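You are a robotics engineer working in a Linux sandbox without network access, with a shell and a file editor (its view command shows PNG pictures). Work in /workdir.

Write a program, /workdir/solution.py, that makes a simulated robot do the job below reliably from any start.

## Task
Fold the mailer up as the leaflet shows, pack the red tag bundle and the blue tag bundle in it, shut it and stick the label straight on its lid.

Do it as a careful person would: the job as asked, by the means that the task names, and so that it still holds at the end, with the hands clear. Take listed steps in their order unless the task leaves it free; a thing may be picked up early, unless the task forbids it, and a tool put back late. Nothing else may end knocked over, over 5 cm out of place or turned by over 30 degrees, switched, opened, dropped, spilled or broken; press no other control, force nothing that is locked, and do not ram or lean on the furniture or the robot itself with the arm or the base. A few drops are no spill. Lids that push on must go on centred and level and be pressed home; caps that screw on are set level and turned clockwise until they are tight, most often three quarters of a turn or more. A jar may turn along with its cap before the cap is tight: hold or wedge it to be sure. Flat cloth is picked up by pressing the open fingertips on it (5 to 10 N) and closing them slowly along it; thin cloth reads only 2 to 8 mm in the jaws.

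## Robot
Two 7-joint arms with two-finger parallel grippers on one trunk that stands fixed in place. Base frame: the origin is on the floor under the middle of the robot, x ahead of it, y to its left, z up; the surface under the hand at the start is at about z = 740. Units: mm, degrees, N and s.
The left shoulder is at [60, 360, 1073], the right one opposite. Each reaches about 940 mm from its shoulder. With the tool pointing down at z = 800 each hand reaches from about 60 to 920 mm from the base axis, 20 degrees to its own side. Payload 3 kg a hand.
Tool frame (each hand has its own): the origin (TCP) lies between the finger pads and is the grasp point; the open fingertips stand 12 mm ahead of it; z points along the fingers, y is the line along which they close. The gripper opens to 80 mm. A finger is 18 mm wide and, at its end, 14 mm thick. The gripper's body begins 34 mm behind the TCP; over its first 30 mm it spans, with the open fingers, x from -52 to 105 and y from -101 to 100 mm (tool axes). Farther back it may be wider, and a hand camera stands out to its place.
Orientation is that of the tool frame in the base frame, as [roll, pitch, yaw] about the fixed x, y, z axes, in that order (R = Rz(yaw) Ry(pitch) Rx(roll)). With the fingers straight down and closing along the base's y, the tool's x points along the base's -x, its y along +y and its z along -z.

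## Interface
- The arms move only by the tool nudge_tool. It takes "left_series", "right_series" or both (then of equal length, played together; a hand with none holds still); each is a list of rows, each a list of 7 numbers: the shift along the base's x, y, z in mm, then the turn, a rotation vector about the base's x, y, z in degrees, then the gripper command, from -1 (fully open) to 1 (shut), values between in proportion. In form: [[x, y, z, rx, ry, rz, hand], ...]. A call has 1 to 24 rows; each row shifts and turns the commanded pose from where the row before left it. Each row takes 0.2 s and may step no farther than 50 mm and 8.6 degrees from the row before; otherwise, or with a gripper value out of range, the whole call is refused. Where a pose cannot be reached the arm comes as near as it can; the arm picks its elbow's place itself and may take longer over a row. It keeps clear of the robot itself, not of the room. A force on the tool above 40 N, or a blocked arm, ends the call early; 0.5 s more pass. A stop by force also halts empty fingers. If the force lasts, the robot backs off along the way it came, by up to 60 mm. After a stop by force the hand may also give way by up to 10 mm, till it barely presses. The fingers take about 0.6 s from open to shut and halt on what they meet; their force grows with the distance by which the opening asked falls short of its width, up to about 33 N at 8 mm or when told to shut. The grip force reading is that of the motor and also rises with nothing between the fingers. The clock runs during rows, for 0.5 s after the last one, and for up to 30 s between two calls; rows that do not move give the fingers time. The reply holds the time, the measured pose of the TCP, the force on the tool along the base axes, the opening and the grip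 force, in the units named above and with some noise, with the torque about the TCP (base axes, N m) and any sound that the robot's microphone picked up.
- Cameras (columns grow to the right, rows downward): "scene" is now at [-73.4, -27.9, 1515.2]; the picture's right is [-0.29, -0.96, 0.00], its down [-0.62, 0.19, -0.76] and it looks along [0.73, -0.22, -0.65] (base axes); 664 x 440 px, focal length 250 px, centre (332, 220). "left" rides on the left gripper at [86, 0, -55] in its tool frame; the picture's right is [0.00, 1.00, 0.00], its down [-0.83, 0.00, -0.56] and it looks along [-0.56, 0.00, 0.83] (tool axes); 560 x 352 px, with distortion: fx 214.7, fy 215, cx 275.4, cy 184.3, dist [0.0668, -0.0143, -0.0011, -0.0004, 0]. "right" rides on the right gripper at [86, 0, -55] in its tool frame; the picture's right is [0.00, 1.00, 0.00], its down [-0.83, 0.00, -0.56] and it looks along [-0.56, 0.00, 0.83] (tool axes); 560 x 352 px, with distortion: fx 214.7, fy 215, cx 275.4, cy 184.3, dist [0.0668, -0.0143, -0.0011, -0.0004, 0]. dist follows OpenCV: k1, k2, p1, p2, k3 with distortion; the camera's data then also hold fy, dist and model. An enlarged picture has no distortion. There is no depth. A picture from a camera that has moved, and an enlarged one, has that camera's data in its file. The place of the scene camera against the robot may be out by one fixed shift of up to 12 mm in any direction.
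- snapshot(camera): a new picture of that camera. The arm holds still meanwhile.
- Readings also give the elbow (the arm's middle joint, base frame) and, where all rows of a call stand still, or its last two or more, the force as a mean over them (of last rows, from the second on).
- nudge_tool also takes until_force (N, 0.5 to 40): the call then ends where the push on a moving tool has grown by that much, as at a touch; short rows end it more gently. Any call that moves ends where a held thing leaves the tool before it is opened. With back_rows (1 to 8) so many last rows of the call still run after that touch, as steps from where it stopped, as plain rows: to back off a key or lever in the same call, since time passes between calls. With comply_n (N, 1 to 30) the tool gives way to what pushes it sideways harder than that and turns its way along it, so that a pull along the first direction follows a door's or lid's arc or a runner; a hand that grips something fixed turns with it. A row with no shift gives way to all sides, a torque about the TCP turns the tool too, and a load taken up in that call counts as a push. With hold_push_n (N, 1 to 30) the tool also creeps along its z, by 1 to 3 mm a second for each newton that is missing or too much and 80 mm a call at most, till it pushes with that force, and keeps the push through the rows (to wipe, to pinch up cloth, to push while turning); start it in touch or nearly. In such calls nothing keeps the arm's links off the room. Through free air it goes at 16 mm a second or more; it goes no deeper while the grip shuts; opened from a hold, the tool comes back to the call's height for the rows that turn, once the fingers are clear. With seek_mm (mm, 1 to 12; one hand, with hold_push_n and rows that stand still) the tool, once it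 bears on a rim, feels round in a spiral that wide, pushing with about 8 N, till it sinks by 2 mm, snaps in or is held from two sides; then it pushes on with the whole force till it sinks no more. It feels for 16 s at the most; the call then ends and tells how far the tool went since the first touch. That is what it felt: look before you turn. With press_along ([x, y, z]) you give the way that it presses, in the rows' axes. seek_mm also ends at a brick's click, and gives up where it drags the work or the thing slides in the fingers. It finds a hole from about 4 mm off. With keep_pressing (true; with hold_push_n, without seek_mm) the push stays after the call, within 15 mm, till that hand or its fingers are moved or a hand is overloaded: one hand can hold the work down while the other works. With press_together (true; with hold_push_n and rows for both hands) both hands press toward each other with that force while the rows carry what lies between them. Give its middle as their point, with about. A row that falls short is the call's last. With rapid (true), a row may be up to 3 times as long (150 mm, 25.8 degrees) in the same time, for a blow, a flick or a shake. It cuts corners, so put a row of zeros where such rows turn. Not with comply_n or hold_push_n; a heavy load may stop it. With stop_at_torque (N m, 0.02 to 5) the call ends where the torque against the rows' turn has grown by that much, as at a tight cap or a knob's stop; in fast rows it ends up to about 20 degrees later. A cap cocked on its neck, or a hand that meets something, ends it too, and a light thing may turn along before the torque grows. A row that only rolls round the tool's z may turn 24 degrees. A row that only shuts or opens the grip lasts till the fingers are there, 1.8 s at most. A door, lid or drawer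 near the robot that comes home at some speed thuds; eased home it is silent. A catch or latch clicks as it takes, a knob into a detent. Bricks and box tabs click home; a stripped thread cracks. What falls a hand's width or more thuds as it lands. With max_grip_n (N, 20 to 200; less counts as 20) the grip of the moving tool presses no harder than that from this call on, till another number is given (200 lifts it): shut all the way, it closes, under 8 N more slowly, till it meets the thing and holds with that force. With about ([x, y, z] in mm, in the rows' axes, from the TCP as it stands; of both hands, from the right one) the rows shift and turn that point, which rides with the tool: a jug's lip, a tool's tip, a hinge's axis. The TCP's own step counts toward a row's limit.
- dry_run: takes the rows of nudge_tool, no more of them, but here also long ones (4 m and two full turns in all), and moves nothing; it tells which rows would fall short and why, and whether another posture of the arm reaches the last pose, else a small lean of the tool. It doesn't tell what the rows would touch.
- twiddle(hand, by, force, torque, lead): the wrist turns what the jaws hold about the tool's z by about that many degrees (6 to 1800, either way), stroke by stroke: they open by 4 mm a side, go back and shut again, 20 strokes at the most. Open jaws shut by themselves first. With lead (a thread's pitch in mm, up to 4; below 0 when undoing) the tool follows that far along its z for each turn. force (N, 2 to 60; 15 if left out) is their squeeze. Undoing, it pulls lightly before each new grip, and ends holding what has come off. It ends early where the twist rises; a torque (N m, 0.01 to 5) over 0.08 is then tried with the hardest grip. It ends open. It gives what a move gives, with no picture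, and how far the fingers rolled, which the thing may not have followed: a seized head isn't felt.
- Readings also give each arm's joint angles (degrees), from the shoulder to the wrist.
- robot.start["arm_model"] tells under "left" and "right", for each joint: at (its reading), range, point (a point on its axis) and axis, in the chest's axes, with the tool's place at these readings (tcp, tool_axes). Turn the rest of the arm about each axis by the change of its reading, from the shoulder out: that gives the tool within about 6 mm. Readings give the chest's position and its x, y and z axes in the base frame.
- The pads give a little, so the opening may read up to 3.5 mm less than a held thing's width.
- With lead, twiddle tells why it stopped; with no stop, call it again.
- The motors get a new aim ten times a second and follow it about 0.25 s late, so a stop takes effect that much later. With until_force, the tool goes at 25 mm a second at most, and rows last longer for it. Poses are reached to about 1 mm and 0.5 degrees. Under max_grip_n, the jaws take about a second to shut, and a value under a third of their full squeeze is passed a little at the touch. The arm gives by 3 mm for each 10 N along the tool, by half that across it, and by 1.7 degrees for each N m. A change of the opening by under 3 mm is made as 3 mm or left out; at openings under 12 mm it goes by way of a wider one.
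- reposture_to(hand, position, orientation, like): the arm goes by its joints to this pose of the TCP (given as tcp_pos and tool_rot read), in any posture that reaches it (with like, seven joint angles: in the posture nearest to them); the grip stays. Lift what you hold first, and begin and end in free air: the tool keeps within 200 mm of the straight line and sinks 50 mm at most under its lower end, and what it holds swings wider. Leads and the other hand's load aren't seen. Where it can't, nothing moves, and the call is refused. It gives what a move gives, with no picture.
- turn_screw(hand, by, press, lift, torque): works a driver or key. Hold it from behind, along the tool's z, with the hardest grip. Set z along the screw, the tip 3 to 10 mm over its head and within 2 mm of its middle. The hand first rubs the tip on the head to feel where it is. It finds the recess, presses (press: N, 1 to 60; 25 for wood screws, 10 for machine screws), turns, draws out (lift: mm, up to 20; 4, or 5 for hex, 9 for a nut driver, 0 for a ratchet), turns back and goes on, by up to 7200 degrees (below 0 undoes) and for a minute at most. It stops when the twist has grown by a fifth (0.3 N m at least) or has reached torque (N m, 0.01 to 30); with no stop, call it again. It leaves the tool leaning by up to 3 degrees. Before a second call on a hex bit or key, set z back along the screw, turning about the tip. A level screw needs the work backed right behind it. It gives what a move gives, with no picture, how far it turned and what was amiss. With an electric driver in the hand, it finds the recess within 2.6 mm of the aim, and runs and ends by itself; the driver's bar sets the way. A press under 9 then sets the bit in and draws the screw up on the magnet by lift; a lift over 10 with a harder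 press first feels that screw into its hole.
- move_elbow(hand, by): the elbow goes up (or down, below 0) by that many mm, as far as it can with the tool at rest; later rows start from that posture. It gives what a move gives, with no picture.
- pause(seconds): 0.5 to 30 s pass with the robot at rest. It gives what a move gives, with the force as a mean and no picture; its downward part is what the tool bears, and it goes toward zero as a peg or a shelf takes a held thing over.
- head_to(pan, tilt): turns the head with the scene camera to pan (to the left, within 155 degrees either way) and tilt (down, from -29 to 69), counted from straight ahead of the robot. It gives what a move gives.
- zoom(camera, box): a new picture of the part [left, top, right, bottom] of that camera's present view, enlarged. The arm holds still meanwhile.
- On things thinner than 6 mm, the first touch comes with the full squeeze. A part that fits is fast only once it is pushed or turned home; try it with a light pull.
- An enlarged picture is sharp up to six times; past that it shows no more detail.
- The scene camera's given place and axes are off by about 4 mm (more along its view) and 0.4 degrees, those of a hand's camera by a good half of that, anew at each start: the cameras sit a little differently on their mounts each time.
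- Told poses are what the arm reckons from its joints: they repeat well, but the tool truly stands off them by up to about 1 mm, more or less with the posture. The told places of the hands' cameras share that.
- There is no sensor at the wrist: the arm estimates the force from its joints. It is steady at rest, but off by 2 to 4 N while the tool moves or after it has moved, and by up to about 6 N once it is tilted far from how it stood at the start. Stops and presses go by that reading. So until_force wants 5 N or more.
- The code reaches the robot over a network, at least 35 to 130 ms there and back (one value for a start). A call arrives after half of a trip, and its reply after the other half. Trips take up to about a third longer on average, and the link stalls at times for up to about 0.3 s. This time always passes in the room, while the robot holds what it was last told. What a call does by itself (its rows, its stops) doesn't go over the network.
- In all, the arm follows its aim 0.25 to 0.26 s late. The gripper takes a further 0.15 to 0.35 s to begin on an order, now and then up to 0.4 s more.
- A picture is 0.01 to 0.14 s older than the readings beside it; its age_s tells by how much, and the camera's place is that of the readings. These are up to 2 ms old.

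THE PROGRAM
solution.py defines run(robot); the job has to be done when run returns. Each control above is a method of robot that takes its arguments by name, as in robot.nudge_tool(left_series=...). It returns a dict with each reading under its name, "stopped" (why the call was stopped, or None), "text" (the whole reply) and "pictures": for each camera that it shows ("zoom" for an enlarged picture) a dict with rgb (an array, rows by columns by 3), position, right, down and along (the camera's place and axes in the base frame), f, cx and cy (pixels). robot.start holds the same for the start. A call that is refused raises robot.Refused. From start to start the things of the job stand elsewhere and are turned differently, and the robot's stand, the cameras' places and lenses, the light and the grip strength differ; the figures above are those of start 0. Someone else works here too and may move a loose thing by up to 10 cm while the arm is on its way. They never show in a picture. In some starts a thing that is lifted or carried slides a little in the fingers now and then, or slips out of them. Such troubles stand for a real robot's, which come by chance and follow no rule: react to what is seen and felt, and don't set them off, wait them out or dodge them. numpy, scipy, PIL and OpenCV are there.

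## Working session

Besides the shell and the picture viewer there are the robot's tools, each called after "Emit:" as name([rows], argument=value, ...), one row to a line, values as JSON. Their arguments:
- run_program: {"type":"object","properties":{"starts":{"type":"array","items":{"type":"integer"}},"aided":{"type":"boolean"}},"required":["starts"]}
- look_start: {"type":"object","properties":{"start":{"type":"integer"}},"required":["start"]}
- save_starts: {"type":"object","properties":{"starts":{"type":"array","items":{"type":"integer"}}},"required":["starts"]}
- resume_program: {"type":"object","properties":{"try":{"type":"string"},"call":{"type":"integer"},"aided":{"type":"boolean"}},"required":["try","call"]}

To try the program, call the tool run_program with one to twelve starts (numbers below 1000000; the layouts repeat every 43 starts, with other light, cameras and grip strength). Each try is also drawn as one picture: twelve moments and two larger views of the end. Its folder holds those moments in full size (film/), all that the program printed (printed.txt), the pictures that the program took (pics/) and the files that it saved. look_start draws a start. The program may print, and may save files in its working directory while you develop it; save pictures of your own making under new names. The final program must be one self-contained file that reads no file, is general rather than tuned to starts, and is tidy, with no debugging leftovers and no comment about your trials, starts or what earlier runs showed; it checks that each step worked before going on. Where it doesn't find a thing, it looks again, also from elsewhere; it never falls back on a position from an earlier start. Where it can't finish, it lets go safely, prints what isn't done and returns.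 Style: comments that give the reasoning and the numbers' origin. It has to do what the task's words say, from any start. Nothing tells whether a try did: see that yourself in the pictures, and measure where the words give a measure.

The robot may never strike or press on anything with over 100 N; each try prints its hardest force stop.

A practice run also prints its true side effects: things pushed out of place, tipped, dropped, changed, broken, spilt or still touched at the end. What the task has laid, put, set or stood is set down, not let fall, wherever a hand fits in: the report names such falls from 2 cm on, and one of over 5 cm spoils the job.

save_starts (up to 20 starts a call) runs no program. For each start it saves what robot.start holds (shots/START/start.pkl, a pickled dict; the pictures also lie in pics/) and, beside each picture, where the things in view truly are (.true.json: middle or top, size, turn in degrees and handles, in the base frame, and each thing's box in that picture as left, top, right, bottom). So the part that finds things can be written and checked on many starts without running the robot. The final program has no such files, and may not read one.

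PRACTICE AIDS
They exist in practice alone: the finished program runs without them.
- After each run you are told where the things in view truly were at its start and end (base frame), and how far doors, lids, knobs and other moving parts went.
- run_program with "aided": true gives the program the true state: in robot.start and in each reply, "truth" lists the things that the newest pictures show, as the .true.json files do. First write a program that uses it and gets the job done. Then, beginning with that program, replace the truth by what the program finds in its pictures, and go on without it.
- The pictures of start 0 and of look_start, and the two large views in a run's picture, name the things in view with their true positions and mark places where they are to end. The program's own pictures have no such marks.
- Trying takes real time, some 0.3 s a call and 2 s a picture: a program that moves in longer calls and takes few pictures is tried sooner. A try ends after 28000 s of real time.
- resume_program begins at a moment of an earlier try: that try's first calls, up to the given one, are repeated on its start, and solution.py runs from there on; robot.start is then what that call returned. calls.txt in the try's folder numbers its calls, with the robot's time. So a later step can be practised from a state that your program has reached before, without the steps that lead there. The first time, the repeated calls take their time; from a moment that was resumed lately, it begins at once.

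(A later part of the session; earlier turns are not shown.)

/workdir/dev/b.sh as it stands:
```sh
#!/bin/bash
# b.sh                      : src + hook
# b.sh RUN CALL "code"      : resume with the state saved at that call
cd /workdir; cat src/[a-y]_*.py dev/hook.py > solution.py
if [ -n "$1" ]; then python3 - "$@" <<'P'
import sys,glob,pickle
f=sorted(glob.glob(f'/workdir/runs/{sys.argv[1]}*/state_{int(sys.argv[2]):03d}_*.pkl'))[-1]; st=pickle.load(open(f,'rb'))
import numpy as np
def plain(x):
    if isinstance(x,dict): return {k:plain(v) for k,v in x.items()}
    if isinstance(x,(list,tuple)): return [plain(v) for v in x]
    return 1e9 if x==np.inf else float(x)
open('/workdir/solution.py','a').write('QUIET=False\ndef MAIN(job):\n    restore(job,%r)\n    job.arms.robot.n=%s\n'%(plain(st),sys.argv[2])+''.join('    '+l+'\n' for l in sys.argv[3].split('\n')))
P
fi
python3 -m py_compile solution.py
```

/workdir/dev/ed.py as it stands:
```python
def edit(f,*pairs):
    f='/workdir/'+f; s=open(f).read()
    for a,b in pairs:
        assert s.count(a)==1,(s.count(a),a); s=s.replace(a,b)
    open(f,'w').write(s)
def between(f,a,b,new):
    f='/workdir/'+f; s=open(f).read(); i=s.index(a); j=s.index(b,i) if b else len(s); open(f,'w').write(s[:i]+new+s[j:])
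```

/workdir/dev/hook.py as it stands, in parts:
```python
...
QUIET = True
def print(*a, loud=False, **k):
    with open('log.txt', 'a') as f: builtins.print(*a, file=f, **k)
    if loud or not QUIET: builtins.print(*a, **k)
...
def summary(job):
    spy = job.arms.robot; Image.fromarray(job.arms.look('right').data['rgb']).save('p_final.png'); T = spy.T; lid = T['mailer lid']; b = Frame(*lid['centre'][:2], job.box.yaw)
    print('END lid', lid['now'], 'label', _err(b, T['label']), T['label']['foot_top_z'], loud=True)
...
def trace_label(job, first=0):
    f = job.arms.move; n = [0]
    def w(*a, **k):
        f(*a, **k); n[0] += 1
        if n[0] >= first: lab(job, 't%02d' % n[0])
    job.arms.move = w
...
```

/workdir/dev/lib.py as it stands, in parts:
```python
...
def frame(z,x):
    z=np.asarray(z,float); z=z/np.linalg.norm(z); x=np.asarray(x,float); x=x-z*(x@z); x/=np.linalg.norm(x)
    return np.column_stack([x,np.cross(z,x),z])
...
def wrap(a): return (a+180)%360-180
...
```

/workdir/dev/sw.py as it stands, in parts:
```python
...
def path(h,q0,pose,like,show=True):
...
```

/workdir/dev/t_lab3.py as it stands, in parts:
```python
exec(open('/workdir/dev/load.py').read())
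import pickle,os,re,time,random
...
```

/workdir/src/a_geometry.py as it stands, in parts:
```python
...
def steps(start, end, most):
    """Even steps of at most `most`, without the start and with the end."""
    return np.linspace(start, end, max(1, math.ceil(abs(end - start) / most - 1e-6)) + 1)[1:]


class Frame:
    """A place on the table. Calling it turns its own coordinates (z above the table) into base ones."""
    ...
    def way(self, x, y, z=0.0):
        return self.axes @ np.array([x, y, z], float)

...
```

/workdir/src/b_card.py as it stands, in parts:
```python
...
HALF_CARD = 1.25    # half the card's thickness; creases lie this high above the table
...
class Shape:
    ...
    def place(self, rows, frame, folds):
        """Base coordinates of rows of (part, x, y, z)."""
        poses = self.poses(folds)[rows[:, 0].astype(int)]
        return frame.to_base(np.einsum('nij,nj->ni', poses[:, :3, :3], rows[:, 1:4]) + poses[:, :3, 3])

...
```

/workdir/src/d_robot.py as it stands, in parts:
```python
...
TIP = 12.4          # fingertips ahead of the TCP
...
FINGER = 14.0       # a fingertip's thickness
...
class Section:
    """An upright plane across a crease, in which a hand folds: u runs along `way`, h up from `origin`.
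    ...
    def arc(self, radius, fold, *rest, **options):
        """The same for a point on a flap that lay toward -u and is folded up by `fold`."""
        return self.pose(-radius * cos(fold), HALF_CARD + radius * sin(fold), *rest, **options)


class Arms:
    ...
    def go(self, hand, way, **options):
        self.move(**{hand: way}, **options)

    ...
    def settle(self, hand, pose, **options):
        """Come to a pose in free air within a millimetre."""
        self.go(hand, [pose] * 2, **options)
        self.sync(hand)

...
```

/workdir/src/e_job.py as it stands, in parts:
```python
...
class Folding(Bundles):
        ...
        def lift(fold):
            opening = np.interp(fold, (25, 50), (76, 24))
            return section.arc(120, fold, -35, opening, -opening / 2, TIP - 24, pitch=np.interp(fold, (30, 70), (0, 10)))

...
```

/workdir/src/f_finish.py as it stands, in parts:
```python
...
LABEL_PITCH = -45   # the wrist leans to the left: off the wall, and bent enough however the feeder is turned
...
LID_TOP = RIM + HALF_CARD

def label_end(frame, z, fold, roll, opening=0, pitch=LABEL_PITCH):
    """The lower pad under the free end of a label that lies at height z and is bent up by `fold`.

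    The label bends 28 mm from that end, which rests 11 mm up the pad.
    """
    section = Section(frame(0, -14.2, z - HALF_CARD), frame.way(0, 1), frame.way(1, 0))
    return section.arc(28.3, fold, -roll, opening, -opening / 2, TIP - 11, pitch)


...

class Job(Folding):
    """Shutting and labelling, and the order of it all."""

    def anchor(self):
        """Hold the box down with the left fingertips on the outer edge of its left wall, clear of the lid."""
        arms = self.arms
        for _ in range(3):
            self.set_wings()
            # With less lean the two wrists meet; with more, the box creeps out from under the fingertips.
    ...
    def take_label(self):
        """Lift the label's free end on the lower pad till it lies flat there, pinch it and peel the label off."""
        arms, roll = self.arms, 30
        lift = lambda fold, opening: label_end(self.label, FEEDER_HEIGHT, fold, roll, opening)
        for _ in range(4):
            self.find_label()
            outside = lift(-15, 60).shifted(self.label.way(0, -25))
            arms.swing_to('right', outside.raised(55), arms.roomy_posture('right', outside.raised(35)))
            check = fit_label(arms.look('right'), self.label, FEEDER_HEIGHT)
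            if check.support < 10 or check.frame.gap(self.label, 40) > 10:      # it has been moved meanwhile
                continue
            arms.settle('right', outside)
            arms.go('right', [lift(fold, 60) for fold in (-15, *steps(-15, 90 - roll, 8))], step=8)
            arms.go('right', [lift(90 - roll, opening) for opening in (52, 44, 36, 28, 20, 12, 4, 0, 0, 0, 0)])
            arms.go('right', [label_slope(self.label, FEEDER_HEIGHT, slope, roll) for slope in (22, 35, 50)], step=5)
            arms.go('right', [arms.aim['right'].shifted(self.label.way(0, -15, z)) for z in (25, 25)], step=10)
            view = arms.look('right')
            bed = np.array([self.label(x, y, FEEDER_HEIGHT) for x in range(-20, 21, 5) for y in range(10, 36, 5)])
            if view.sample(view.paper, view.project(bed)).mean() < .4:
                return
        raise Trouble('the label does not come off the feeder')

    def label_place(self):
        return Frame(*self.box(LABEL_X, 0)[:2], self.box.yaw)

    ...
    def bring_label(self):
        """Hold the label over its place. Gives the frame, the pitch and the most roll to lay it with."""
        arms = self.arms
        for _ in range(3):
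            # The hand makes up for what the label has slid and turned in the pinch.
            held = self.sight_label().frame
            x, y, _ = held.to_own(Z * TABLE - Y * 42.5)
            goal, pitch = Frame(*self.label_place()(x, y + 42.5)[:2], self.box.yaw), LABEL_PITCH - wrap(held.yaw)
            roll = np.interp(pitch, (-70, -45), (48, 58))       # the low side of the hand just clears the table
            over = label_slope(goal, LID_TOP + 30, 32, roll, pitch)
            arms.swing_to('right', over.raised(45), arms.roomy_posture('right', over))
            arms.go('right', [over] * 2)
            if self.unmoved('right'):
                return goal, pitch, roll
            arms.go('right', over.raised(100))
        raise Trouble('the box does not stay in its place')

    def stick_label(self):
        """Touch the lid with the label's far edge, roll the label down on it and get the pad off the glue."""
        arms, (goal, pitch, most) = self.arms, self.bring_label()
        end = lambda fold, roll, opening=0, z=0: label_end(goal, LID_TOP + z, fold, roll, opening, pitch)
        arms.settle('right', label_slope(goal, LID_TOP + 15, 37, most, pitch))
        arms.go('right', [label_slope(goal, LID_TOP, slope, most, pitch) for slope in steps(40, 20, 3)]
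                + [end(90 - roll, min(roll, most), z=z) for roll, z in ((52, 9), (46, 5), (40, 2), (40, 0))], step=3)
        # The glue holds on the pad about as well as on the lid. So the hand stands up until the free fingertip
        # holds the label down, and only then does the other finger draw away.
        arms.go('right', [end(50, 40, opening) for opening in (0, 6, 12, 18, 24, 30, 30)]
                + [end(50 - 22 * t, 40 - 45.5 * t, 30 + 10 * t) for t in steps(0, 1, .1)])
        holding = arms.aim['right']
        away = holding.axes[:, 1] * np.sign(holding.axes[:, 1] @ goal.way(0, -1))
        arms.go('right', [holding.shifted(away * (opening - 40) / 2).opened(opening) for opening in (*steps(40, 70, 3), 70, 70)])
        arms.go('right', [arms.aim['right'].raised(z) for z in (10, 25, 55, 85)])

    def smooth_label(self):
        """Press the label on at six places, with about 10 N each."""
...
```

Emit:
resume_program(try="runs/175_start56", call=310, aided=true)

```text
start 56: the program ran to its end; ended at 672 s after 17 calls; force stops 0; side effects: none; picture: runs/178_start56/film.png
truly, at the start (base frame, mm): mailer middle [601.0, -265.0, 741.0], turned -90.0 degrees; red tag bundle middle [561.0, 92.0, 748.0], turned 62.0 degrees; mailer inside top [605.0, -265.0, 743.0], turned -90.0 degrees; blue tag bundle middle [674.0, 244.0, 748.0], turned -38.0 degrees; label middle [753.0, -452.0, 815.0], turned -121.0 degrees; mailer left inner wall middle [602.0, -85.0, 741.0], turned to 0.0 degrees (shut 90.0, open 0.0); mailer right front ear middle [520.0, -373.0, 741.0], turned to -0.0 degrees (shut 90.0, open 0.0); head plate middle [690.0, 347.0, 758.0], turned 0.0 degrees; mailer left wall top middle [602.0, -116.0,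 741.0], turned to 0.0 degrees (shut 90.0, open 0.0); mailer front wall middle [519.0, -265.0, 741.0], turned to 0.0 degrees (shut 90.0, open 0.0); mailer left outer wall middle [602.0, -148.0, 741.0], turned to -0.0 degrees (shut 90.0, open 0.0); plate rest middle [690.0, 386.0, 746.0], turned -90.0 degrees; mailer right outer wall middle [601.0, -382.0, 741.0], turned to -0.0 degrees (shut 90.0, open 0.0); mailer left front ear middle [521.0, -156.0, 741.0], turned to -0.0 degrees (shut 90.0, open 0.0); mailer left back ear middle [683.0, -157.0, 741.0], turned to 0.0 degrees (shut 90.0, open 0.0); mailer right wall top middle [601.0, -414.0, 741.0], turned to 0.0 degrees (shut 90.0, open 0.0)
truly, at the end (base frame, mm): label middle [591.0, -75.0, 798.0], turned -109.0 degrees; mailer lid middle [599.0, -57.0, 796.0], turned to 91.5 degrees (shut 90.0, open 0.0); mailer right wall top middle [571.0, -137.0, 799.0], turned to 89.8 degrees (shut 90.0, open 0.0); mailer front wall middle [547.0, -39.0, 770.0], turned to 89.4 degrees (shut 90.0, open 0.0); mailer tuck flap middle [550.0, -40.0, 769.0], turned to 88.1 degrees (shut 90.0, open 0.0); mailer right lid wing middle [574.0, -130.0, 775.0], turned to 88.9 degrees (shut 90.0, open 0.0); mailer right inner wall middle [572.0, -133.0, 771.0], turned to 89.5 degrees (shut 90.0, open 0.0); mailer right outer wall middle [570.0, -140.0, 770.0], turned to 89.5 degrees (shut 90.0, open 0.0); mailer left wall top middle [626.0, 24.0, 799.0], turned to 90.1 degrees (shut 90.0, open 0.0); mailer back wall middle [649.0, -74.0, 770.0], turned to 91.1 degrees (shut 90.0, open 0.0); mailer left lid wing middle [624.0, 17.0, 775.0], turned to 89.2 degrees (shut 90.0, open 0.0); mailer left outer wall middle [627.0, 27.0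, 770.0], turned to 89.5 degrees (shut 90.0, open 0.0); stripper plate middle [690.0, 425.0, 756.0], turned 0.0 degrees; plate rest middle [690.0, 386.0, 746.0], turned -90.0 degrees; head plate middle [690.0, 347.0, 758.0], turned 0.0 degrees; punch block middle [725.0, 520.0, 762.0], turned -90.0 degrees
truly, parts that move: mailer left inner wall turns from 90 (shut) to 0 (open) degrees: 0 at the start, 0 to 0 on the way, 0 at the end; mailer right front ear turns from 90 (shut) to 0 (open) degrees: -0 at the start, -0 to 89.5 on the way, 89.5 at the end; mailer left wall top turns from 90 (shut) to 0 (open) degrees: 0 at the start, 0 to 90.1 on the way, 90.1 at the end; mailer front wall turns from 90 (shut) to 0 (open) degrees: 0 at the start, 0 to 89.5 on the way, 89.4 at the end; mailer left outer wall turns from 90 (shut) to 0 (open) degrees: -0 at the start, -0 to 89.5 on the way, 89.5 at the end; mailer right outer wall turns from 90 (shut) to 0 (open) degrees: -0 at the start, -0 to 89.5 on the way, 89.5 at the end; mailer left front ear turns from 90 (shut) to 0 (open) degrees: -0 at the start, -0 to -0 on the way, -0 at the end; mailer left back ear turns from 90 (shut) to 0 (open) degrees: 0 at the start, 0 to 0 on the way, 0 at the end
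  313 measure l err None n317 b0.00  | BW=91 FW=90 LLW=89 LOW=90 LWT=90 L=92 RIW=90 ROW=90 RWT=90 TF=88
  314 sight_label (0.8, -7.8) turned -1.0 n52 [-28.  13.  46. 132.  52.  38. -25.] [ 201. -367. 1368.]
  317 unmoved r True
317 bring_label
  L t01 [ 19.7 -18.5 126.3] F [4.  1.4 8. ] w0.3 [ 19.6  10.9 103. ] -0.9 38 [817.0, 869.0]
  L t02 [ 20.5 -25.5  82.5] F [ 1.2 -0.4  4.2] w0.3 [19.3  8.7 73. ] 0.1 7 [800.0, 826.0]
  L t03 [ 20.  -10.9  77.9] F [ 3.  -4.3 18.2] w40.2 [19.7  7.7 69. ] 0.1 2 [799.0, 818.0]
  L t04 [ 19.2 -23.5  78.7] F [ 2.8  4.5 12.9] w70.8 [19.7  7.7 59. ] 0.1 2 [797.0, 800.0]
  L t05 [ 20.4 -26.3 158.8] F [ 0.5 -0.2  2.7] w70.2 [19.4  5.5 58. ] 0.1 3 [796.0, 800.0]
327 stick_label
```

```bash
cd /workdir; dev/b.sh 175_start56 322 "job.arms.sync('right'); lab(job,'a')"
```

```text
(no output)
```

Emit:
resume_program(try="runs/175_start56", call=322, aided=true)

```text
start 56: the program ran to its end; ended at 673 s after 1 calls; force stops 0; side effects: none; picture: runs/179_start56/film.png
truly, at the start (base frame, mm): mailer middle [601.0, -265.0, 741.0], turned -90.0 degrees; red tag bundle middle [561.0, 92.0, 748.0], turned 62.0 degrees; mailer inside top [605.0, -265.0, 743.0], turned -90.0 degrees; blue tag bundle middle [674.0, 244.0, 748.0], turned -38.0 degrees; label middle [753.0, -452.0, 815.0], turned -121.0 degrees; mailer left inner wall middle [602.0, -85.0, 741.0], turned to 0.0 degrees (shut 90.0, open 0.0); mailer right front ear middle [520.0, -373.0, 741.0], turned to -0.0 degrees (shut 90.0, open 0.0); head plate middle [690.0, 347.0, 758.0], turned 0.0 degrees; mailer left wall top middle [602.0, -116.0, 741.0], turned to 0.0 degrees (shut 90.0, open 0.0); mailer front wall middle [519.0, -265.0,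 741.0], turned to 0.0 degrees (shut 90.0, open 0.0); mailer left outer wall middle [602.0, -148.0, 741.0], turned to -0.0 degrees (shut 90.0, open 0.0); plate rest middle [690.0, 386.0, 746.0], turned -90.0 degrees; mailer right outer wall middle [601.0, -382.0, 741.0], turned to -0.0 degrees (shut 90.0, open 0.0); mailer left front ear middle [521.0, -156.0, 741.0], turned to -0.0 degrees (shut 90.0, open 0.0); mailer left back ear middle [683.0, -157.0, 741.0], turned to 0.0 degrees (shut 90.0, open 0.0); mailer right wall top middle [601.0, -414.0, 741.0], turned to 0.0 degrees (shut 90.0, open 0.0)
truly, at the end (base frame, mm): label middle [592.0, -55.0, 798.0], turned -82.0 degrees; mailer lid middle [596.0, -55.0, 796.0], turned to 91.5 degrees (shut 90.0, open 0.0); mailer right wall top middle [568.0, -136.0, 799.0], turned to 89.8 degrees (shut 90.0, open 0.0); mailer front wall middle [545.0, -38.0, 770.0], turned to 89.4 degrees (shut 90.0, open 0.0); mailer tuck flap middle [547.0, -39.0, 769.0], turned to 88.1 degrees (shut 90.0, open 0.0); mailer right lid wing middle [572.0, -129.0, 775.0], turned to 88.9 degrees (shut 90.0, open 0.0); mailer right inner wall middle [570.0, -132.0, 771.0], turned to 89.5 degrees (shut 90.0, open 0.0); mailer right outer wall middle [567.0, -139.0, 770.0], turned to 89.5 degrees (shut 90.0, open 0.0); mailer left wall top middle [623.0, 26.0, 799.0], turned to 90.1 degrees (shut 90.0, open 0.0); mailer back wall middle [647.0, -72.0, 770.0], turned to 91.1 degrees (shut 90.0, open 0.0); mailer left lid wing middle [622.0, 18.0, 775.0], turned to 89.2 degrees (shut 90.0, open 0.0); mailer left outer wall middle [625.0, 29.0, 770.0], turned to 89.5 degrees (shut 90.0, open 0.0); hole punch middle [636.0, 520.0, 770.0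], turned -90.0 degrees; hole punch middle [680.0, 520.0, 770.0], turned -90.0 degrees; stripper plate middle [690.0, 425.0, 756.0], turned 0.0 degrees; hole punch middle [725.0, 520.0, 770.0], turned -90.0 degrees
truly, parts that move: mailer left inner wall turns from 90 (shut) to 0 (open) degrees: 0 at the start, 0 to 0 on the way, 0 at the end; mailer right front ear turns from 90 (shut) to 0 (open) degrees: -0 at the start, -0 to -0 on the way, -0 at the end; mailer left wall top turns from 90 (shut) to 0 (open) degrees: 0 at the start, 0 to 90.1 on the way, 90.1 at the end; mailer front wall turns from 90 (shut) to 0 (open) degrees: 0 at the start, 0 to 89.5 on the way, 89.4 at the end; mailer left outer wall turns from 90 (shut) to 0 (open) degrees: -0 at the start, -0 to 89.5 on the way, 89.5 at the end; mailer right outer wall turns from 90 (shut) to 0 (open) degrees: -0 at the start, -0 to 89.5 on the way, 89.5 at the end; mailer left front ear turns from 90 (shut) to 0 (open) degrees: -0 at the start, -0 to -0 on the way, -0 at the end; mailer left back ear turns from 90 (shut) to 0 (open) degrees: 0 at the start, 0 to 0 on the way, 0 at the end
  L a [ 20.5 -26.9 159.1] F [-0.  -2.1  2.4] w70.8 [ 0.6 -0.3 58. ] 27.0 3 [796.0, 800.0]
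```

Emit:
resume_program(try="runs/175_start56", call=320, aided=true)

```text
start 56: the program ran to its end; ended at 668 s after 1 calls; force stops 0; side effects: order label is still touched; order box lid is still touched; picture: runs/180_start56/film.png
truly, at the start (base frame, mm): mailer middle [601.0, -265.0, 741.0], turned -90.0 degrees; red tag bundle middle [561.0, 92.0, 748.0], turned 62.0 degrees; mailer inside top [605.0, -265.0, 743.0], turned -90.0 degrees; blue tag bundle middle [674.0, 244.0, 748.0], turned -38.0 degrees; label middle [753.0, -452.0, 815.0], turned -121.0 degrees; mailer left inner wall middle [602.0, -85.0, 741.0], turned to 0.0 degrees (shut 90.0, open 0.0); mailer right front ear middle [520.0, -373.0, 741.0], turned to -0.0 degrees (shut 90.0, open 0.0); head plate middle [690.0, 347.0, 758.0], turned 0.0 degrees; mailer left wall top middle [602.0, -116.0, 741.0], turned to 0.0 degrees (shut 90.0, open 0.0); mailer front wall middle [519.0, -265.0, 741.0], turned to 0.0 degrees (shut 90.0, open 0.0); mailer left outer wall middle [602.0, -148.0, 741.0], turned to -0.0 degrees (shut 90.0, open 0.0); plate rest middle [690.0, 386.0, 746.0], turned -90.0 degrees; mailer right outer wall middle [601.0, -382.0, 741.0], turned to -0.0 degrees (shut 90.0, open 0.0); mailer left front ear middle [521.0, -156.0, 741.0], turned to -0.0 degrees (shut 90.0, open 0.0); mailer left back ear middle [683.0, -157.0, 741.0], turned to 0.0 degrees (shut 90.0, open 0.0); mailer right wall top middle [601.0, -414.0, 741.0], turned to 0.0 degrees (shut 90.0, open 0.0)
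truly, at the end (base frame, mm): label middle [597.0, -54.0, 808.0], turned -82.0 degrees; mailer lid middle [597.0, -55.0, 796.0], turned to 91.5 degrees (shut 90.0, open 0.0); mailer tuck flap middle [548.0, -39.0, 769.0], turned to 88.0 degrees (shut 90.0, open 0.0); mailer front wall middle [545.0, -38.0, 770.0], turned to 89.4 degrees (shut 90.0, open 0.0); mailer right wall top middle [569.0, -136.0, 799.0], turned to 89.8 degrees (shut 90.0, open 0.0); mailer right lid wing middle [572.0, -129.0, 775.0], turned to 88.9 degrees (shut 90.0, open 0.0); mailer right inner wall middle [570.0, -132.0, 771.0], turned to 89.5 degrees (shut 90.0, open 0.0); mailer right outer wall middle [568.0, -139.0, 770.0], turned to 89.5 degrees (shut 90.0, open 0.0); mailer back wall middle [647.0, -72.0, 770.0], turned to 91.0 degrees (shut 90.0, open 0.0); mailer left lid wing middle [622.0, 18.0, 775.0], turned to 89.2 degrees (shut 90.0, open 0.0); mailer left wall top middle [623.0, 26.0, 799.0], turned to 90.1 degrees (shut 90.0, open 0.0); mailer left outer wall middle [624.0, 29.0, 770.0], turned to 89.5 degrees (shut 90.0, open 0.0); hole punch middle [636.0, 520.0, 770.0], turned -90.0 degrees; hole punch middle [680.0, 520.0, 770.0], turned -90.0 degrees; stripper plate middle [690.0, 425.0, 756.0], turned 0.0 degrees; hole punch middle [725.0, 520.0, 770.0], turned -90.0 degrees
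truly, parts that move: mailer left inner wall turns from 90 (shut) to 0 (open) degrees: 0 at the start, 0 to 0 on the way, 0 at the end; mailer right front ear turns from 90 (shut) to 0 (open) degrees: -0 at the start, -0 to -0 on the way, -0 at the end; mailer left wall top turns from 90 (shut) to 0 (open) degrees: 0 at the start, 0 to 90.1 on the way, 90.1 at the end; mailer front wall turns from 90 (shut) to 0 (open) degrees: 0 at the start, 0 to 89.5 on the way, 89.4 at the end; mailer left outer wall turns from 90 (shut) to 0 (open) degrees: -0 at the start, -0 to 89.5 on the way, 89.5 at the end; mailer right outer wall turns from 90 (shut) to 0 (open) degrees: -0 at the start, -0 to 89.5 on the way, 89.5 at the end; mailer left front ear turns from 90 (shut) to 0 (open) degrees: -0 at the start, -0 to -0 on the way, -0 at the end; mailer left back ear turns from 90 (shut) to 0 (open) degrees: 0 at the start, 0 to 0 on the way, 0 at the end
  L a [ 19.7 -10.7  76.6] F [ 3.2 -0.5 11.1] w40.8 [-1.9  4.1 68. ] 27.0 3 [796.0, 819.0]
```

Emit:
resume_program(try="runs/175_start56", call=321, aided=true)

```text
start 56: the program ran to its end; ended at 671 s after 1 calls; force stops 0; side effects: order label is still touched; order box lid is still touched; picture: runs/181_start56/film.png
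truly, at the start (base frame, mm): mailer middle [601.0, -265.0, 741.0], turned -90.0 degrees; red tag bundle middle [561.0, 92.0, 748.0], turned 62.0 degrees; mailer inside top [605.0, -265.0, 743.0], turned -90.0 degrees; blue tag bundle middle [674.0, 244.0, 748.0], turned -38.0 degrees; label middle [753.0, -452.0, 815.0], turned -121.0 degrees; mailer left inner wall middle [602.0, -85.0, 741.0], turned to 0.0 degrees (shut 90.0, open 0.0); mailer right front ear middle [520.0, -373.0, 741.0], turned to -0.0 degrees (shut 90.0, open 0.0); head plate middle [690.0, 347.0, 758.0], turned 0.0 degrees; mailer left wall top middle [602.0, -116.0, 741.0], turned to 0.0 degrees (shut 90.0, open 0.0); mailer front wall middle [519.0, -265.0, 741.0], turned to 0.0 degrees (shut 90.0, open 0.0); mailer left outer wall middle [602.0, -148.0, 741.0], turned to -0.0 degrees (shut 90.0, open 0.0); plate rest middle [690.0, 386.0, 746.0], turned -90.0 degrees; mailer right outer wall middle [601.0, -382.0, 741.0], turned to -0.0 degrees (shut 90.0, open 0.0); mailer left front ear middle [521.0, -156.0, 741.0], turned to -0.0 degrees (shut 90.0, open 0.0); mailer left back ear middle [683.0, -157.0, 741.0], turned to 0.0 degrees (shut 90.0, open 0.0); mailer right wall top middle [601.0, -414.0, 741.0], turned to 0.0 degrees (shut 90.0, open 0.0)
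truly, at the end (base frame, mm): label middle [593.0, -55.0, 798.0], turned -82.0 degrees; mailer lid middle [597.0, -55.0, 796.0], turned to 91.5 degrees (shut 90.0, open 0.0); mailer tuck flap middle [548.0, -39.0, 769.0], turned to 88.0 degrees (shut 90.0, open 0.0); mailer front wall middle [545.0, -38.0, 770.0], turned to 89.4 degrees (shut 90.0, open 0.0); mailer right wall top middle [569.0, -136.0, 799.0], turned to 89.8 degrees (shut 90.0, open 0.0); mailer right lid wing middle [573.0, -129.0, 775.0], turned to 88.9 degrees (shut 90.0, open 0.0); mailer right inner wall middle [571.0, -132.0, 771.0], turned to 89.5 degrees (shut 90.0, open 0.0); mailer right outer wall middle [568.0, -139.0, 770.0], turned to 89.5 degrees (shut 90.0, open 0.0); mailer back wall middle [647.0, -72.0, 770.0], turned to 91.0 degrees (shut 90.0, open 0.0); mailer left lid wing middle [622.0, 18.0, 775.0], turned to 89.2 degrees (shut 90.0, open 0.0); mailer left wall top middle [624.0, 26.0, 799.0], turned to 90.1 degrees (shut 90.0, open 0.0); mailer left outer wall middle [625.0, 29.0, 770.0], turned to 89.5 degrees (shut 90.0, open 0.0); hole punch middle [636.0, 520.0, 770.0], turned -90.0 degrees; hole punch middle [680.0, 520.0, 770.0], turned -90.0 degrees; stripper plate middle [690.0, 425.0, 756.0], turned 0.0 degrees; hole punch middle [725.0, 520.0, 770.0], turned -90.0 degrees
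truly, parts that move: mailer left inner wall turns from 90 (shut) to 0 (open) degrees: 0 at the start, 0 to 0 on the way, 0 at the end; mailer right front ear turns from 90 (shut) to 0 (open) degrees: -0 at the start, -0 to 89.5 on the way, 89.5 at the end; mailer left wall top turns from 90 (shut) to 0 (open) degrees: 0 at the start, 0 to 90.1 on the way, 90.1 at the end; mailer front wall turns from 90 (shut) to 0 (open) degrees: 0 at the start, 0 to 89.4 on the way, 89.4 at the end; mailer left outer wall turns from 90 (shut) to 0 (open) degrees: -0 at the start, -0 to 89.5 on the way, 89.5 at the end; mailer right outer wall turns from 90 (shut) to 0 (open) degrees: -0 at the start, -0 to 89.5 on the way, 89.5 at the end; mailer left front ear turns from 90 (shut) to 0 (open) degrees: -0 at the start, -0 to -0 on the way, -0 at the end; mailer left back ear turns from 90 (shut) to 0 (open) degrees: 0 at the start, 0 to 0 on the way, 0 at the end
  L a [ 19.2 -25.2  77.3] F [ 0.9  2.1 11.3] w70.8 [ 0.3  0.7 58. ] 27.0 3 [796.0, 800.0]
```

Emit:
resume_program(try="runs/175_start56", call=319, aided=true)

```text
start 56: the program ran to its end; ended at 663 s after 1 calls; force stops 0; side effects: order label is still touched; picture: runs/182_start56/film.png
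truly, at the start (base frame, mm): mailer middle [601.0, -265.0, 741.0], turned -90.0 degrees; red tag bundle middle [561.0, 92.0, 748.0], turned 62.0 degrees; mailer inside top [605.0, -265.0, 743.0], turned -90.0 degrees; blue tag bundle middle [674.0, 244.0, 748.0], turned -38.0 degrees; label middle [753.0, -452.0, 815.0], turned -121.0 degrees; mailer left inner wall middle [602.0, -85.0, 741.0], turned to 0.0 degrees (shut 90.0, open 0.0); mailer right front ear middle [520.0, -373.0, 741.0], turned to -0.0 degrees (shut 90.0, open 0.0); head plate middle [690.0, 347.0, 758.0], turned 0.0 degrees; mailer left wall top middle [602.0, -116.0, 741.0], turned to 0.0 degrees (shut 90.0, open 0.0); mailer front wall middle [519.0, -265.0, 741.0], turned to 0.0 degrees (shut 90.0, open 0.0); mailer left outer wall middle [602.0, -148.0, 741.0], turned to -0.0 degrees (shut 90.0, open 0.0); plate rest middle [690.0, 386.0, 746.0], turned -90.0 degrees; mailer right outer wall middle [601.0, -382.0, 741.0], turned to -0.0 degrees (shut 90.0, open 0.0); mailer left front ear middle [521.0, -156.0, 741.0], turned to -0.0 degrees (shut 90.0, open 0.0); mailer left back ear middle [683.0, -157.0, 741.0], turned to 0.0 degrees (shut 90.0, open 0.0); mailer right wall top middle [601.0, -414.0, 741.0], turned to 0.0 degrees (shut 90.0, open 0.0)
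truly, at the end (base frame, mm): label middle [594.0, -75.0, 813.0], turned -110.0 degrees; mailer lid middle [595.0, -56.0, 796.0], turned to 91.5 degrees (shut 90.0, open 0.0); mailer tuck flap middle [546.0, -39.0, 769.0], turned to 88.0 degrees (shut 90.0, open 0.0); mailer front wall middle [543.0, -38.0, 770.0], turned to 89.5 degrees (shut 90.0, open 0.0); mailer right wall top middle [567.0, -136.0, 799.0], turned to 89.8 degrees (shut 90.0, open 0.0); mailer right lid wing middle [570.0, -129.0, 775.0], turned to 88.9 degrees (shut 90.0, open 0.0); mailer right front ear middle [538.0, -126.0, 769.0], turned to 89.5 degrees (shut 90.0, open 0.0); mailer right inner wall middle [568.0, -133.0, 771.0], turned to 89.5 degrees (shut 90.0, open 0.0); mailer right outer wall middle [566.0, -139.0, 770.0], turned to 89.5 degrees (shut 90.0, open 0.0); mailer back wall middle [645.0, -73.0, 770.0], turned to 90.9 degrees (shut 90.0, open 0.0); mailer left wall top middle [622.0, 25.0, 799.0], turned to 90.1 degrees (shut 90.0, open 0.0); mailer left lid wing middle [620.0, 17.0, 775.0], turned to 89.2 degrees (shut 90.0, open 0.0); mailer left outer wall middle [623.0, 28.0, 770.0], turned to 89.5 degrees (shut 90.0, open 0.0); hole punch middle [636.0, 520.0, 770.0], turned -90.0 degrees; hole punch middle [680.0, 520.0, 770.0], turned -90.0 degrees; stripper plate middle [690.0, 425.0, 756.0], turned 0.0 degrees
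truly, parts that move: mailer left inner wall turns from 90 (shut) to 0 (open) degrees: 0 at the start, 0 to 0 on the way, 0 at the end; mailer right front ear turns from 90 (shut) to 0 (open) degrees: -0 at the start, -0 to 89.5 on the way, 89.5 at the end; mailer left wall top turns from 90 (shut) to 0 (open) degrees: 0 at the start, 0 to 90.1 on the way, 90.1 at the end; mailer front wall turns from 90 (shut) to 0 (open) degrees: 0 at the start, 0 to 89.5 on the way, 89.5 at the end; mailer left outer wall turns from 90 (shut) to 0 (open) degrees: -0 at the start, -0 to 89.5 on the way, 89.5 at the end; mailer right outer wall turns from 90 (shut) to 0 (open) degrees: -0 at the start, -0 to 89.5 on the way, 89.5 at the end; mailer left front ear turns from 90 (shut) to 0 (open) degrees: -0 at the start, -0 to -0 on the way, -0 at the end; mailer left back ear turns from 90 (shut) to 0 (open) degrees: 0 at the start, 0 to 0 on the way, 0 at the end
  L a [ 20.9 -26.   83.3] F [2.4 1.  6.6] w0.3 [18.9  8.1 73. ] -1.0 11 [798.0, 827.0]
```

```bash
cd /workdir; cat > /tmp/e.py <<'E'
import sys; sys.path.insert(0,'/workdir/dev')
from ed import *
between('src/f_finish.py','def label_end(','class Job(','''def label_end(frame, z, fold, roll, opening=0, pitch=LABEL_PITCH, deeper=0):
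    """The lower pad under the free end of a label that lies at height z and is bent up by `fold`.

    The label bends 28 mm from that end, which rests 11 mm up the pad, or so much `deeper`.
    """
    section = Section(frame(0, -14.2, z - HALF_CARD), frame.way(0, 1), frame.way(1, 0))
    return section.arc(28.3, fold, -roll, opening, -opening / 2, TIP - 11 - deeper, pitch)


def label_slope(frame, z, slope, roll, pitch=LABEL_PITCH, deeper=0):
    """The same pinch on a label that touches only with its far edge and rises from there by `slope`."""
    section = Section(frame(0, 42.5, z - HALF_CARD), frame.way(0, 1), frame.way(1, 0))
    return section.arc(85, slope, -roll, 0, 0, TIP - 11 - deeper, pitch)


def inching(start, end):
    """Openings for rows in which one pad has to stay put: the fingers may lag the arm by 0.75 s."""
    return np.repeat(steps(start, end, 4), 4)


''')
edit('src/f_finish.py',
("            arms.go('right', [lift(90 - roll, opening) for opening in (52, 44, 36, 28, 20, 12, 4, 0, 0, 0, 0)])\n",
 "            arms.go('right', [lift(90 - roll, opening) for opening in inching(60, 0)])\n"),
('''        """Hold the label over its place. Gives the frame, the pitch and the most roll to lay it with."""''',
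 '''        """Hold the label over its place. Gives the frame to lay it in, the most roll, and how it is held."""'''),
('''            goal, pitch = Frame(*self.label_place()(x, y + 42.5)[:2], self.box.yaw), LABEL_PITCH - wrap(held.yaw)
            roll = np.interp(pitch, (-70, -45), (48, 58))       # the low side of the hand just clears the table
            over = label_slope(goal, LID_TOP + 30, 32, roll, pitch)
''','''            goal, pitch, deeper = Frame(*self.label_place()(x, 0)[:2], self.box.yaw), LABEL_PITCH - wrap(held.yaw), y + 42.5
            roll = np.interp(pitch, (-70, -45), (48, 58))       # the low side of the hand just clears the table
            over = label_slope(goal, LID_TOP + 30, 32, roll, pitch, deeper)
'''),
("                return goal, pitch, roll\n","                return goal, roll, pitch, deeper\n"))
between('src/f_finish.py',"        arms, (goal, pitch, most) = self.arms","        holding = arms.aim['right']",
'''        arms, (goal, most, pitch, deeper) = self.arms, self.bring_label()
        slope = lambda z, angle: label_slope(goal, LID_TOP + z, angle, most, pitch, deeper)
        end = lambda fold, roll, opening, z=0, share=1: label_end(goal, LID_TOP + z, fold, roll, opening, pitch, deeper * share)
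        # Until its far part lies on the lid, the label would turn on an opened pad. Bent this steeply, it gets
        # there as soon as the back of the lower finger does, whose corner is 11 mm from the bend.
        steep = np.clip(np.degrees(np.arctan2(FINGER, 11 - deeper)), 50, 85)
        arms.settle('right', slope(15, 37))
        arms.go('right', [slope(0, angle) for angle in steps(40, 20, 3)] + [
            end(fold, min(90 - fold, most), 0, z) for fold, z in ((38, 9), (19 + steep / 2, 5), (steep, 2), (steep, -1))],
            step=3, swing=4)
        # The glue holds on the pad about as well as on the lid. So the hand stands up until the free fingertip
        # holds the label down, and only then does the other finger draw away.
        arms.go('right', [end(steep, 90 - steep, opening, -.5) for opening in inching(0, 40)]
                + [end(steep + (28 - steep) * t, 90 - steep + (steep - 95.5) * t, 40, 0, 1 - t) for t in steps(0, 1, .1)])
''')
E
python3 /tmp/e.py; grep -n "holding" -A1 src/f_finish.py; dev/b.sh 175_start56 310 "res=job.bring_label(); job.bring_label=lambda: res; print(res[1:])
trace_label(job); job.stick_label(); del job.arms.move; job.smooth_label(); summary(job)"
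```

```text
213:        holding = arms.aim['right']
214:        away = holding.axes[:, 1] * np.sign(holding.axes[:, 1] @ goal.way(0, -1))
215:        arms.go('right', [holding.shifted(away * (opening - 40) / 2).opened(opening) for opening in (*steps(40, 70, 3), 70, 70)])
216-        arms.go('right', [arms.aim['right'].raised(z) for z in (10, 25, 55, 85)])
```

Emit:
resume_program(try="runs/175_start56", call=310, aided=true)

```text
start 56: the program ran to its end; ended at 708 s after 35 calls; force stops 0; side effects: none; picture: runs/183_start56/film.png
truly, at the start (base frame, mm): mailer middle [601.0, -265.0, 741.0], turned -90.0 degrees; red tag bundle middle [561.0, 92.0, 748.0], turned 62.0 degrees; mailer inside top [605.0, -265.0, 743.0], turned -90.0 degrees; blue tag bundle middle [674.0, 244.0, 748.0], turned -38.0 degrees; label middle [753.0, -452.0, 815.0], turned -121.0 degrees; mailer left inner wall middle [602.0, -85.0, 741.0], turned to 0.0 degrees (shut 90.0, open 0.0); mailer right front ear middle [520.0, -373.0, 741.0], turned to -0.0 degrees (shut 90.0, open 0.0); head plate middle [690.0, 347.0, 758.0], turned 0.0 degrees; mailer left wall top middle [602.0, -116.0, 741.0], turned to 0.0 degrees (shut 90.0, open 0.0); mailer front wall middle [519.0, -265.0, 741.0], turned to 0.0 degrees (shut 90.0, open 0.0); mailer left outer wall middle [602.0, -148.0, 741.0], turned to -0.0 degrees (shut 90.0, open 0.0); plate rest middle [690.0, 386.0, 746.0], turned -90.0 degrees; mailer right outer wall middle [601.0, -382.0, 741.0], turned to -0.0 degrees (shut 90.0, open 0.0); mailer left front ear middle [521.0, -156.0, 741.0], turned to -0.0 degrees (shut 90.0, open 0.0); mailer left back ear middle [683.0, -157.0, 741.0], turned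 to 0.0 degrees (shut 90.0, open 0.0); mailer right wall top middle [601.0, -414.0, 741.0], turned to 0.0 degrees (shut 90.0, open 0.0)
truly, at the end (base frame, mm): label middle [586.0, -72.0, 798.0], turned -110.0 degrees; mailer right wall top middle [567.0, -135.0, 799.0], turned to 89.8 degrees (shut 90.0, open 0.0); stripper plate middle [690.0, 425.0, 756.0], turned 0.0 degrees; mailer right outer wall middle [566.0, -138.0, 770.0], turned to 89.5 degrees (shut 90.0, open 0.0); mailer right lid wing middle [571.0, -128.0, 775.0], turned to 88.9 degrees (shut 90.0, open 0.0); mailer right inner wall middle [569.0, -131.0, 771.0], turned to 89.5 degrees (shut 90.0, open 0.0); plate rest middle [690.0, 386.0, 746.0], turned -90.0 degrees; head plate middle [690.0, 347.0, 758.0], turned 0.0 degrees; punch block middle [725.0, 520.0, 762.0], turned -90.0 degrees; mailer lid middle [595.0, -54.0, 796.0], turned to 91.5 degrees (shut 90.0, open 0.0); label feeder middle [788.0, -472.0, 777.0], turned -121.0 degrees; mailer front wall middle [543.0, -37.0, 770.0], turned to 89.3 degrees (shut 90.0, open 0.0); mailer tuck flap middle [546.0, -38.0, 769.0], turned to 88.0 degrees (shut 90.0, open 0.0); mailer back wall middle [645.0, -71.0, 770.0], turned to 91.0 degrees (shut 90.0, open 0.0)
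truly, parts that move: mailer left inner wall turns from 90 (shut) to 0 (open) degrees: 0 at the start, 0 to 89.2 on the way, 89.2 at the end; mailer right front ear turns from 90 (shut) to 0 (open) degrees: -0 at the start, -0 to 89.5 on the way, 89.5 at the end; mailer left wall top turns from 90 (shut) to 0 (open) degrees: 0 at the start, 0 to 90.1 on the way, 90.1 at the end; mailer front wall turns from 90 (shut) to 0 (open) degrees: 0 at the start, 0 to 89.5 on the way, 89.3 at the end; mailer left outer wall turns from 90 (shut) to 0 (open) degrees: -0 at the start, -0 to 89.5 on the way, 89.5 at the end; mailer right outer wall turns from 90 (shut) to 0 (open) degrees: -0 at the start, -0 to 89.5 on the way, 89.5 at the end; mailer left front ear turns from 90 (shut) to 0 (open) degrees: -0 at the start, -0 to -0 on the way, -0 at the end; mailer left back ear turns from 90 (shut) to 0 (open) degrees: 0 at the start, 0 to 0 on the way, 0 at the end
  313 measure l err None n317 b0.00  | BW=91 FW=90 LLW=89 LOW=90 LWT=90 L=92 RIW=90 ROW=90 RWT=90 TF=88
  314 sight_label (0.8, -7.8) turned -1.0 n52 [-28.  13.  46. 132.  52.  38. -25.] [ 201. -367. 1368.]
  317 unmoved r True
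317 bring_label
(np.float64(58.0), -43.95984752595464, np.float64(7.812020349282939))
  L t01 [ 21.1 -19.6 122.7] F [3.6 0.3 7.1] w0.3 [19.9  9.9 99. ] -0.9 38 [814.0, 865.0]
  L t02 [ 19.9 -19.3  81. ] F [ 2.2 -0.6  5.5] w0.3 [18.7 10.6 71. ] 0.1 3 [797.0, 825.0]
  L t03 [ 19.7 -17.8  76.4] F [ 1.8  0.5 12.4] w39.9 [18.5  2.  65. ] 0.1 3 [797.0, 814.0]
  L t04 [ 18.7 -34.   77.1] F [ 2.3  1.1 13.5] w70.8 [18.5 -1.1 58. ] -0.9 3 [797.0, 800.0]
  L t05 [ 20.2 -34.8 157.4] F [ 0.2 -1.1  2.8] w70.8 [18.5 -1.1 58. ] -0.9 3 [797.0, 800.0]
330 stick_label
  333 measure r err None n202 b0.00  | BW=91 FW=89 LIW=89 LLW=89 LOW=90 LWT=90 L=92 RIW=90 RLW=89 ROW=90 RWT=90 TF=88
  343 measure r err None n211 b0.00  | BW=91 FW=89 LIW=89 LLW=89 LOW=90 LWT=90 L=92 RIW=90 RLW=89 ROW=90 RWT=90 TF=88
344 smooth_label
END lid 91.5 label 19.9,-2.8,-1.3 [797.0, 800.0]
```

```bash
cd /workdir; cat > /tmp/code.txt <<'E'
global QUIET; QUIET=True
d=STAGE
label_end.__defaults__=(0,LABEL_PITCH,d); label_slope.__defaults__=(LABEL_PITCH,d)
job.take_label()
label_end.__defaults__=(0,LABEL_PITCH,0); label_slope.__defaults__=(LABEL_PITCH,0)
res=job.bring_label(); job.bring_label=lambda: res; QUIET=False; print(res[1:])
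trace_label(job,2); job.stick_label(); del job.arms.move; QUIET=True; job.smooth_label(); summary(job)
E
dev/b.sh 175_start56 298 "$(sed 's/STAGE/0/' /tmp/code.txt)"
```

```text
(no output)
```

Emit:
resume_program(try="runs/175_start56", call=298, aided=true)

```text
start 56: the program ran to its end; ended at 719 s after 48 calls; force stops 0; side effects: none; picture: runs/184_start56/film.png
truly, at the start (base frame, mm): mailer middle [601.0, -265.0, 741.0], turned -90.0 degrees; red tag bundle middle [561.0, 92.0, 748.0], turned 62.0 degrees; mailer inside top [605.0, -265.0, 743.0], turned -90.0 degrees; blue tag bundle middle [674.0, 244.0, 748.0], turned -38.0 degrees; label middle [753.0, -452.0, 815.0], turned -121.0 degrees; mailer left inner wall middle [602.0, -85.0, 741.0], turned to 0.0 degrees (shut 90.0, open 0.0); mailer right front ear middle [520.0, -373.0, 741.0], turned to -0.0 degrees (shut 90.0, open 0.0); head plate middle [690.0, 347.0, 758.0], turned 0.0 degrees; mailer left wall top middle [602.0, -116.0, 741.0], turned to 0.0 degrees (shut 90.0, open 0.0); mailer front wall middle [519.0, -265.0, 741.0], turned to 0.0 degrees (shut 90.0, open 0.0); mailer left outer wall middle [602.0, -148.0, 741.0], turned to -0.0 degrees (shut 90.0, open 0.0); plate rest middle [690.0, 386.0, 746.0], turned -90.0 degrees; mailer right outer wall middle [601.0, -382.0, 741.0], turned to -0.0 degrees (shut 90.0, open 0.0); mailer left front ear middle [521.0, -156.0, 741.0], turned to -0.0 degrees (shut 90.0, open 0.0); mailer left back ear middle [683.0, -157.0, 741.0], turned to 0.0 degrees (shut 90.0, open 0.0); mailer right wall top middle [601.0, -414.0, 741.0], turned to 0.0 degrees (shut 90.0, open 0.0)
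truly, at the end (base frame, mm): label middle [585.0, -71.0, 798.0], turned -111.0 degrees; mailer right wall top middle [564.0, -132.0, 799.0], turned to 89.8 degrees (shut 90.0, open 0.0); stripper plate middle [690.0, 425.0, 756.0], turned 0.0 degrees; mailer right outer wall middle [563.0, -135.0, 770.0], turned to 89.5 degrees (shut 90.0, open 0.0); mailer right lid wing middle [567.0, -125.0, 775.0], turned to 88.9 degrees (shut 90.0, open 0.0); mailer right inner wall middle [565.0, -128.0, 771.0], turned to 89.5 degrees (shut 90.0, open 0.0); plate rest middle [690.0, 386.0, 746.0], turned -90.0 degrees; head plate middle [690.0, 347.0, 758.0], turned 0.0 degrees; punch block middle [725.0, 520.0, 762.0], turned -90.0 degrees; mailer lid middle [595.0, -52.0, 796.0], turned to 91.5 degrees (shut 90.0, open 0.0); label feeder middle [788.0, -472.0, 777.0], turned -121.0 degrees; mailer front wall middle [543.0, -33.0, 770.0], turned to 89.3 degrees (shut 90.0, open 0.0); mailer tuck flap middle [546.0, -34.0, 769.0], turned to 88.0 degrees (shut 90.0, open 0.0); mailer back wall middle [644.0, -71.0, 770.0], turned to 91.0 degrees (shut 90.0, open 0.0)
truly, parts that move: mailer left inner wall turns from 90 (shut) to 0 (open) degrees: 0 at the start, -2.3 to 98.8 on the way, 89.1 at the end; mailer right front ear turns from 90 (shut) to 0 (open) degrees: -0 at the start, -68.4 to 143.1 on the way, 89.5 at the end; mailer left wall top turns from 90 (shut) to 0 (open) degrees: 0 at the start, -2.7 to 99.4 on the way, 90.1 at the end; mailer front wall turns from 90 (shut) to 0 (open) degrees: 0 at the start, 0 to 160.2 on the way, 89.3 at the end; mailer left outer wall turns from 90 (shut) to 0 (open) degrees: -0 at the start, -5.9 to 90.5 on the way, 89.5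 at the end; mailer right outer wall turns from 90 (shut) to 0 (open) degrees: -0 at the start, -5.1 to 90.4 on the way, 89.5 at the end; mailer left front ear turns from 90 (shut) to 0 (open) degrees: -0 at the start, -68.4 to 151.2 on the way, 89.5 at the end; mailer left back ear turns from 90 (shut) to 0 (open) degrees: 0 at the start, -1.2 to 132.2 on the way, 89.5 at the end
(np.float64(57.93154791991905), -45.171130200202384, np.float64(6.608538325340973))
  L t02 [ 18.5 -21.1  81.6] F [2.  0.4 9. ] w0.3 [19.4 10.7 71. ] 0.1 3 [797.0, 825.0]
  L t03 [ 18.7 -16.8  76.4] F [ 2.9  2.7 14.3] w40.5 [19.1  2.2 67. ] -0.9 3 [797.0, 817.0]
  L t04 [ 17.2 -30.9  77.5] F [-0.4  4.7 11.4] w70.2 [17.9 -0.4 58. ] -1.9 3 [797.0, 800.0]
  L t05 [ 18.5 -33.9 158.2] F [1.5 0.4 2. ] w69.6 [17.9 -3.6 58. ] -1.9 3 [796.0, 800.0]
331 stick_label
END lid 91.5 label 21.3,-2.5,0.1 [796.0, 800.0]
```

```bash
cd /workdir; dev/b.sh 175_start56 298 "$(sed 's/STAGE/-5/' /tmp/code.txt)"
```

```text
(no output)
```

Emit:
resume_program(try="runs/175_start56", call=298, aided=true)

```text
start 56: the program ran to its end; ended at 719 s after 47 calls; force stops 0; side effects: none; picture: runs/185_start56/film.png
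truly, at the start (base frame, mm): mailer middle [601.0, -265.0, 741.0], turned -90.0 degrees; red tag bundle middle [561.0, 92.0, 748.0], turned 62.0 degrees; mailer inside top [605.0, -265.0, 743.0], turned -90.0 degrees; blue tag bundle middle [674.0, 244.0, 748.0], turned -38.0 degrees; label middle [753.0, -452.0, 815.0], turned -121.0 degrees; mailer left inner wall middle [602.0, -85.0, 741.0], turned to 0.0 degrees (shut 90.0, open 0.0); mailer right front ear middle [520.0, -373.0, 741.0], turned to -0.0 degrees (shut 90.0, open 0.0); head plate middle [690.0, 347.0, 758.0], turned 0.0 degrees; mailer left wall top middle [602.0, -116.0, 741.0], turned to 0.0 degrees (shut 90.0, open 0.0); mailer front wall middle [519.0, -265.0, 741.0], turned to 0.0 degrees (shut 90.0, open 0.0); mailer left outer wall middle [602.0, -148.0, 741.0], turned to -0.0 degrees (shut 90.0, open 0.0); plate rest middle [690.0, 386.0, 746.0], turned -90.0 degrees; mailer right outer wall middle [601.0, -382.0, 741.0], turned to -0.0 degrees (shut 90.0, open 0.0); mailer left front ear middle [521.0, -156.0, 741.0], turned to -0.0 degrees (shut 90.0, open 0.0); mailer left back ear middle [683.0, -157.0, 741.0], turned to 0.0 degrees (shut 90.0, open 0.0); mailer right wall top middle [601.0, -414.0, 741.0], turned to 0.0 degrees (shut 90.0, open 0.0)
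truly, at the end (base frame, mm): label middle [588.0, -75.0, 798.0], turned -110.0 degrees; mailer right wall top middle [569.0, -136.0, 799.0], turned to 89.8 degrees (shut 90.0, open 0.0); stripper plate middle [690.0, 425.0, 756.0], turned 0.0 degrees; mailer right outer wall middle [568.0, -139.0, 770.0], turned to 89.5 degrees (shut 90.0, open 0.0); mailer right lid wing middle [572.0, -129.0, 775.0], turned to 88.9 degrees (shut 90.0, open 0.0); mailer right inner wall middle [570.0, -132.0, 771.0], turned to 89.5 degrees (shut 90.0, open 0.0); plate rest middle [690.0, 386.0, 746.0], turned -90.0 degrees; head plate middle [690.0, 347.0, 758.0], turned 0.0 degrees; punch block middle [725.0, 520.0, 762.0], turned -90.0 degrees; mailer lid middle [598.0, -56.0, 796.0], turned to 91.5 degrees (shut 90.0, open 0.0); label feeder middle [788.0, -472.0, 777.0], turned -121.0 degrees; mailer front wall middle [546.0, -37.0, 770.0], turned to 89.4 degrees (shut 90.0, open 0.0); mailer tuck flap middle [549.0, -38.0, 769.0], turned to 88.0 degrees (shut 90.0, open 0.0); mailer back wall middle [648.0, -73.0, 770.0], turned to 91.0 degrees (shut 90.0, open 0.0)
truly, parts that move: mailer left inner wall turns from 90 (shut) to 0 (open) degrees: 0 at the start, 0 to 89.2 on the way, 89.2 at the end; mailer right front ear turns from 90 (shut) to 0 (open) degrees: -0 at the start, -0 to 89.5 on the way, 89.5 at the end; mailer left wall top turns from 90 (shut) to 0 (open) degrees: 0 at the start, 0 to 90.1 on the way, 90.1 at the end; mailer front wall turns from 90 (shut) to 0 (open) degrees: 0 at the start, 0 to 89.5 on the way, 89.4 at the end; mailer left outer wall turns from 90 (shut) to 0 (open) degrees: -0 at the start, -0 to 89.5 on the way, 89.5 at the end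; mailer right outer wall turns from 90 (shut) to 0 (open) degrees: -0 at the start, -0 to 89.5 on the way, 89.5 at the end; mailer left front ear turns from 90 (shut) to 0 (open) degrees: -0 at the start, -0 to -0 on the way, -0 at the end; mailer left back ear turns from 90 (shut) to 0 (open) degrees: 0 at the start, 0 to 0 on the way, 0 at the end
(np.float64(58.0), -44.50347045824114, np.float64(-3.4517071696914954))
  L t02 [ 20.9 -35.2  84.7] F [2.  0.1 7.5] w0.3 [20.7  6.7 68. ] -0.9 2 [797.0, 819.0]
  L t03 [ 20.3 -18.4  76.2] F [ 2.4  0.5 11.9] w40.2 [20.1  2.3 63. ] -0.9 3 [797.0, 809.0]
  L t04 [ 19.7 -33.   77. ] F [-0.3  1.5 11.1] w70.8 [20.1  2.3 58. ] -0.9 3 [797.0, 800.0]
  L t05 [ 21.1 -34.7 158.7] F [1.4 0.5 1.3] w70.8 [20.4  1.3 58. ] -0.9 3 [797.0, 800.0]
330 stick_label
END lid 91.5 label 21.3,-3.0,-0.4 [797.0, 800.0]
```

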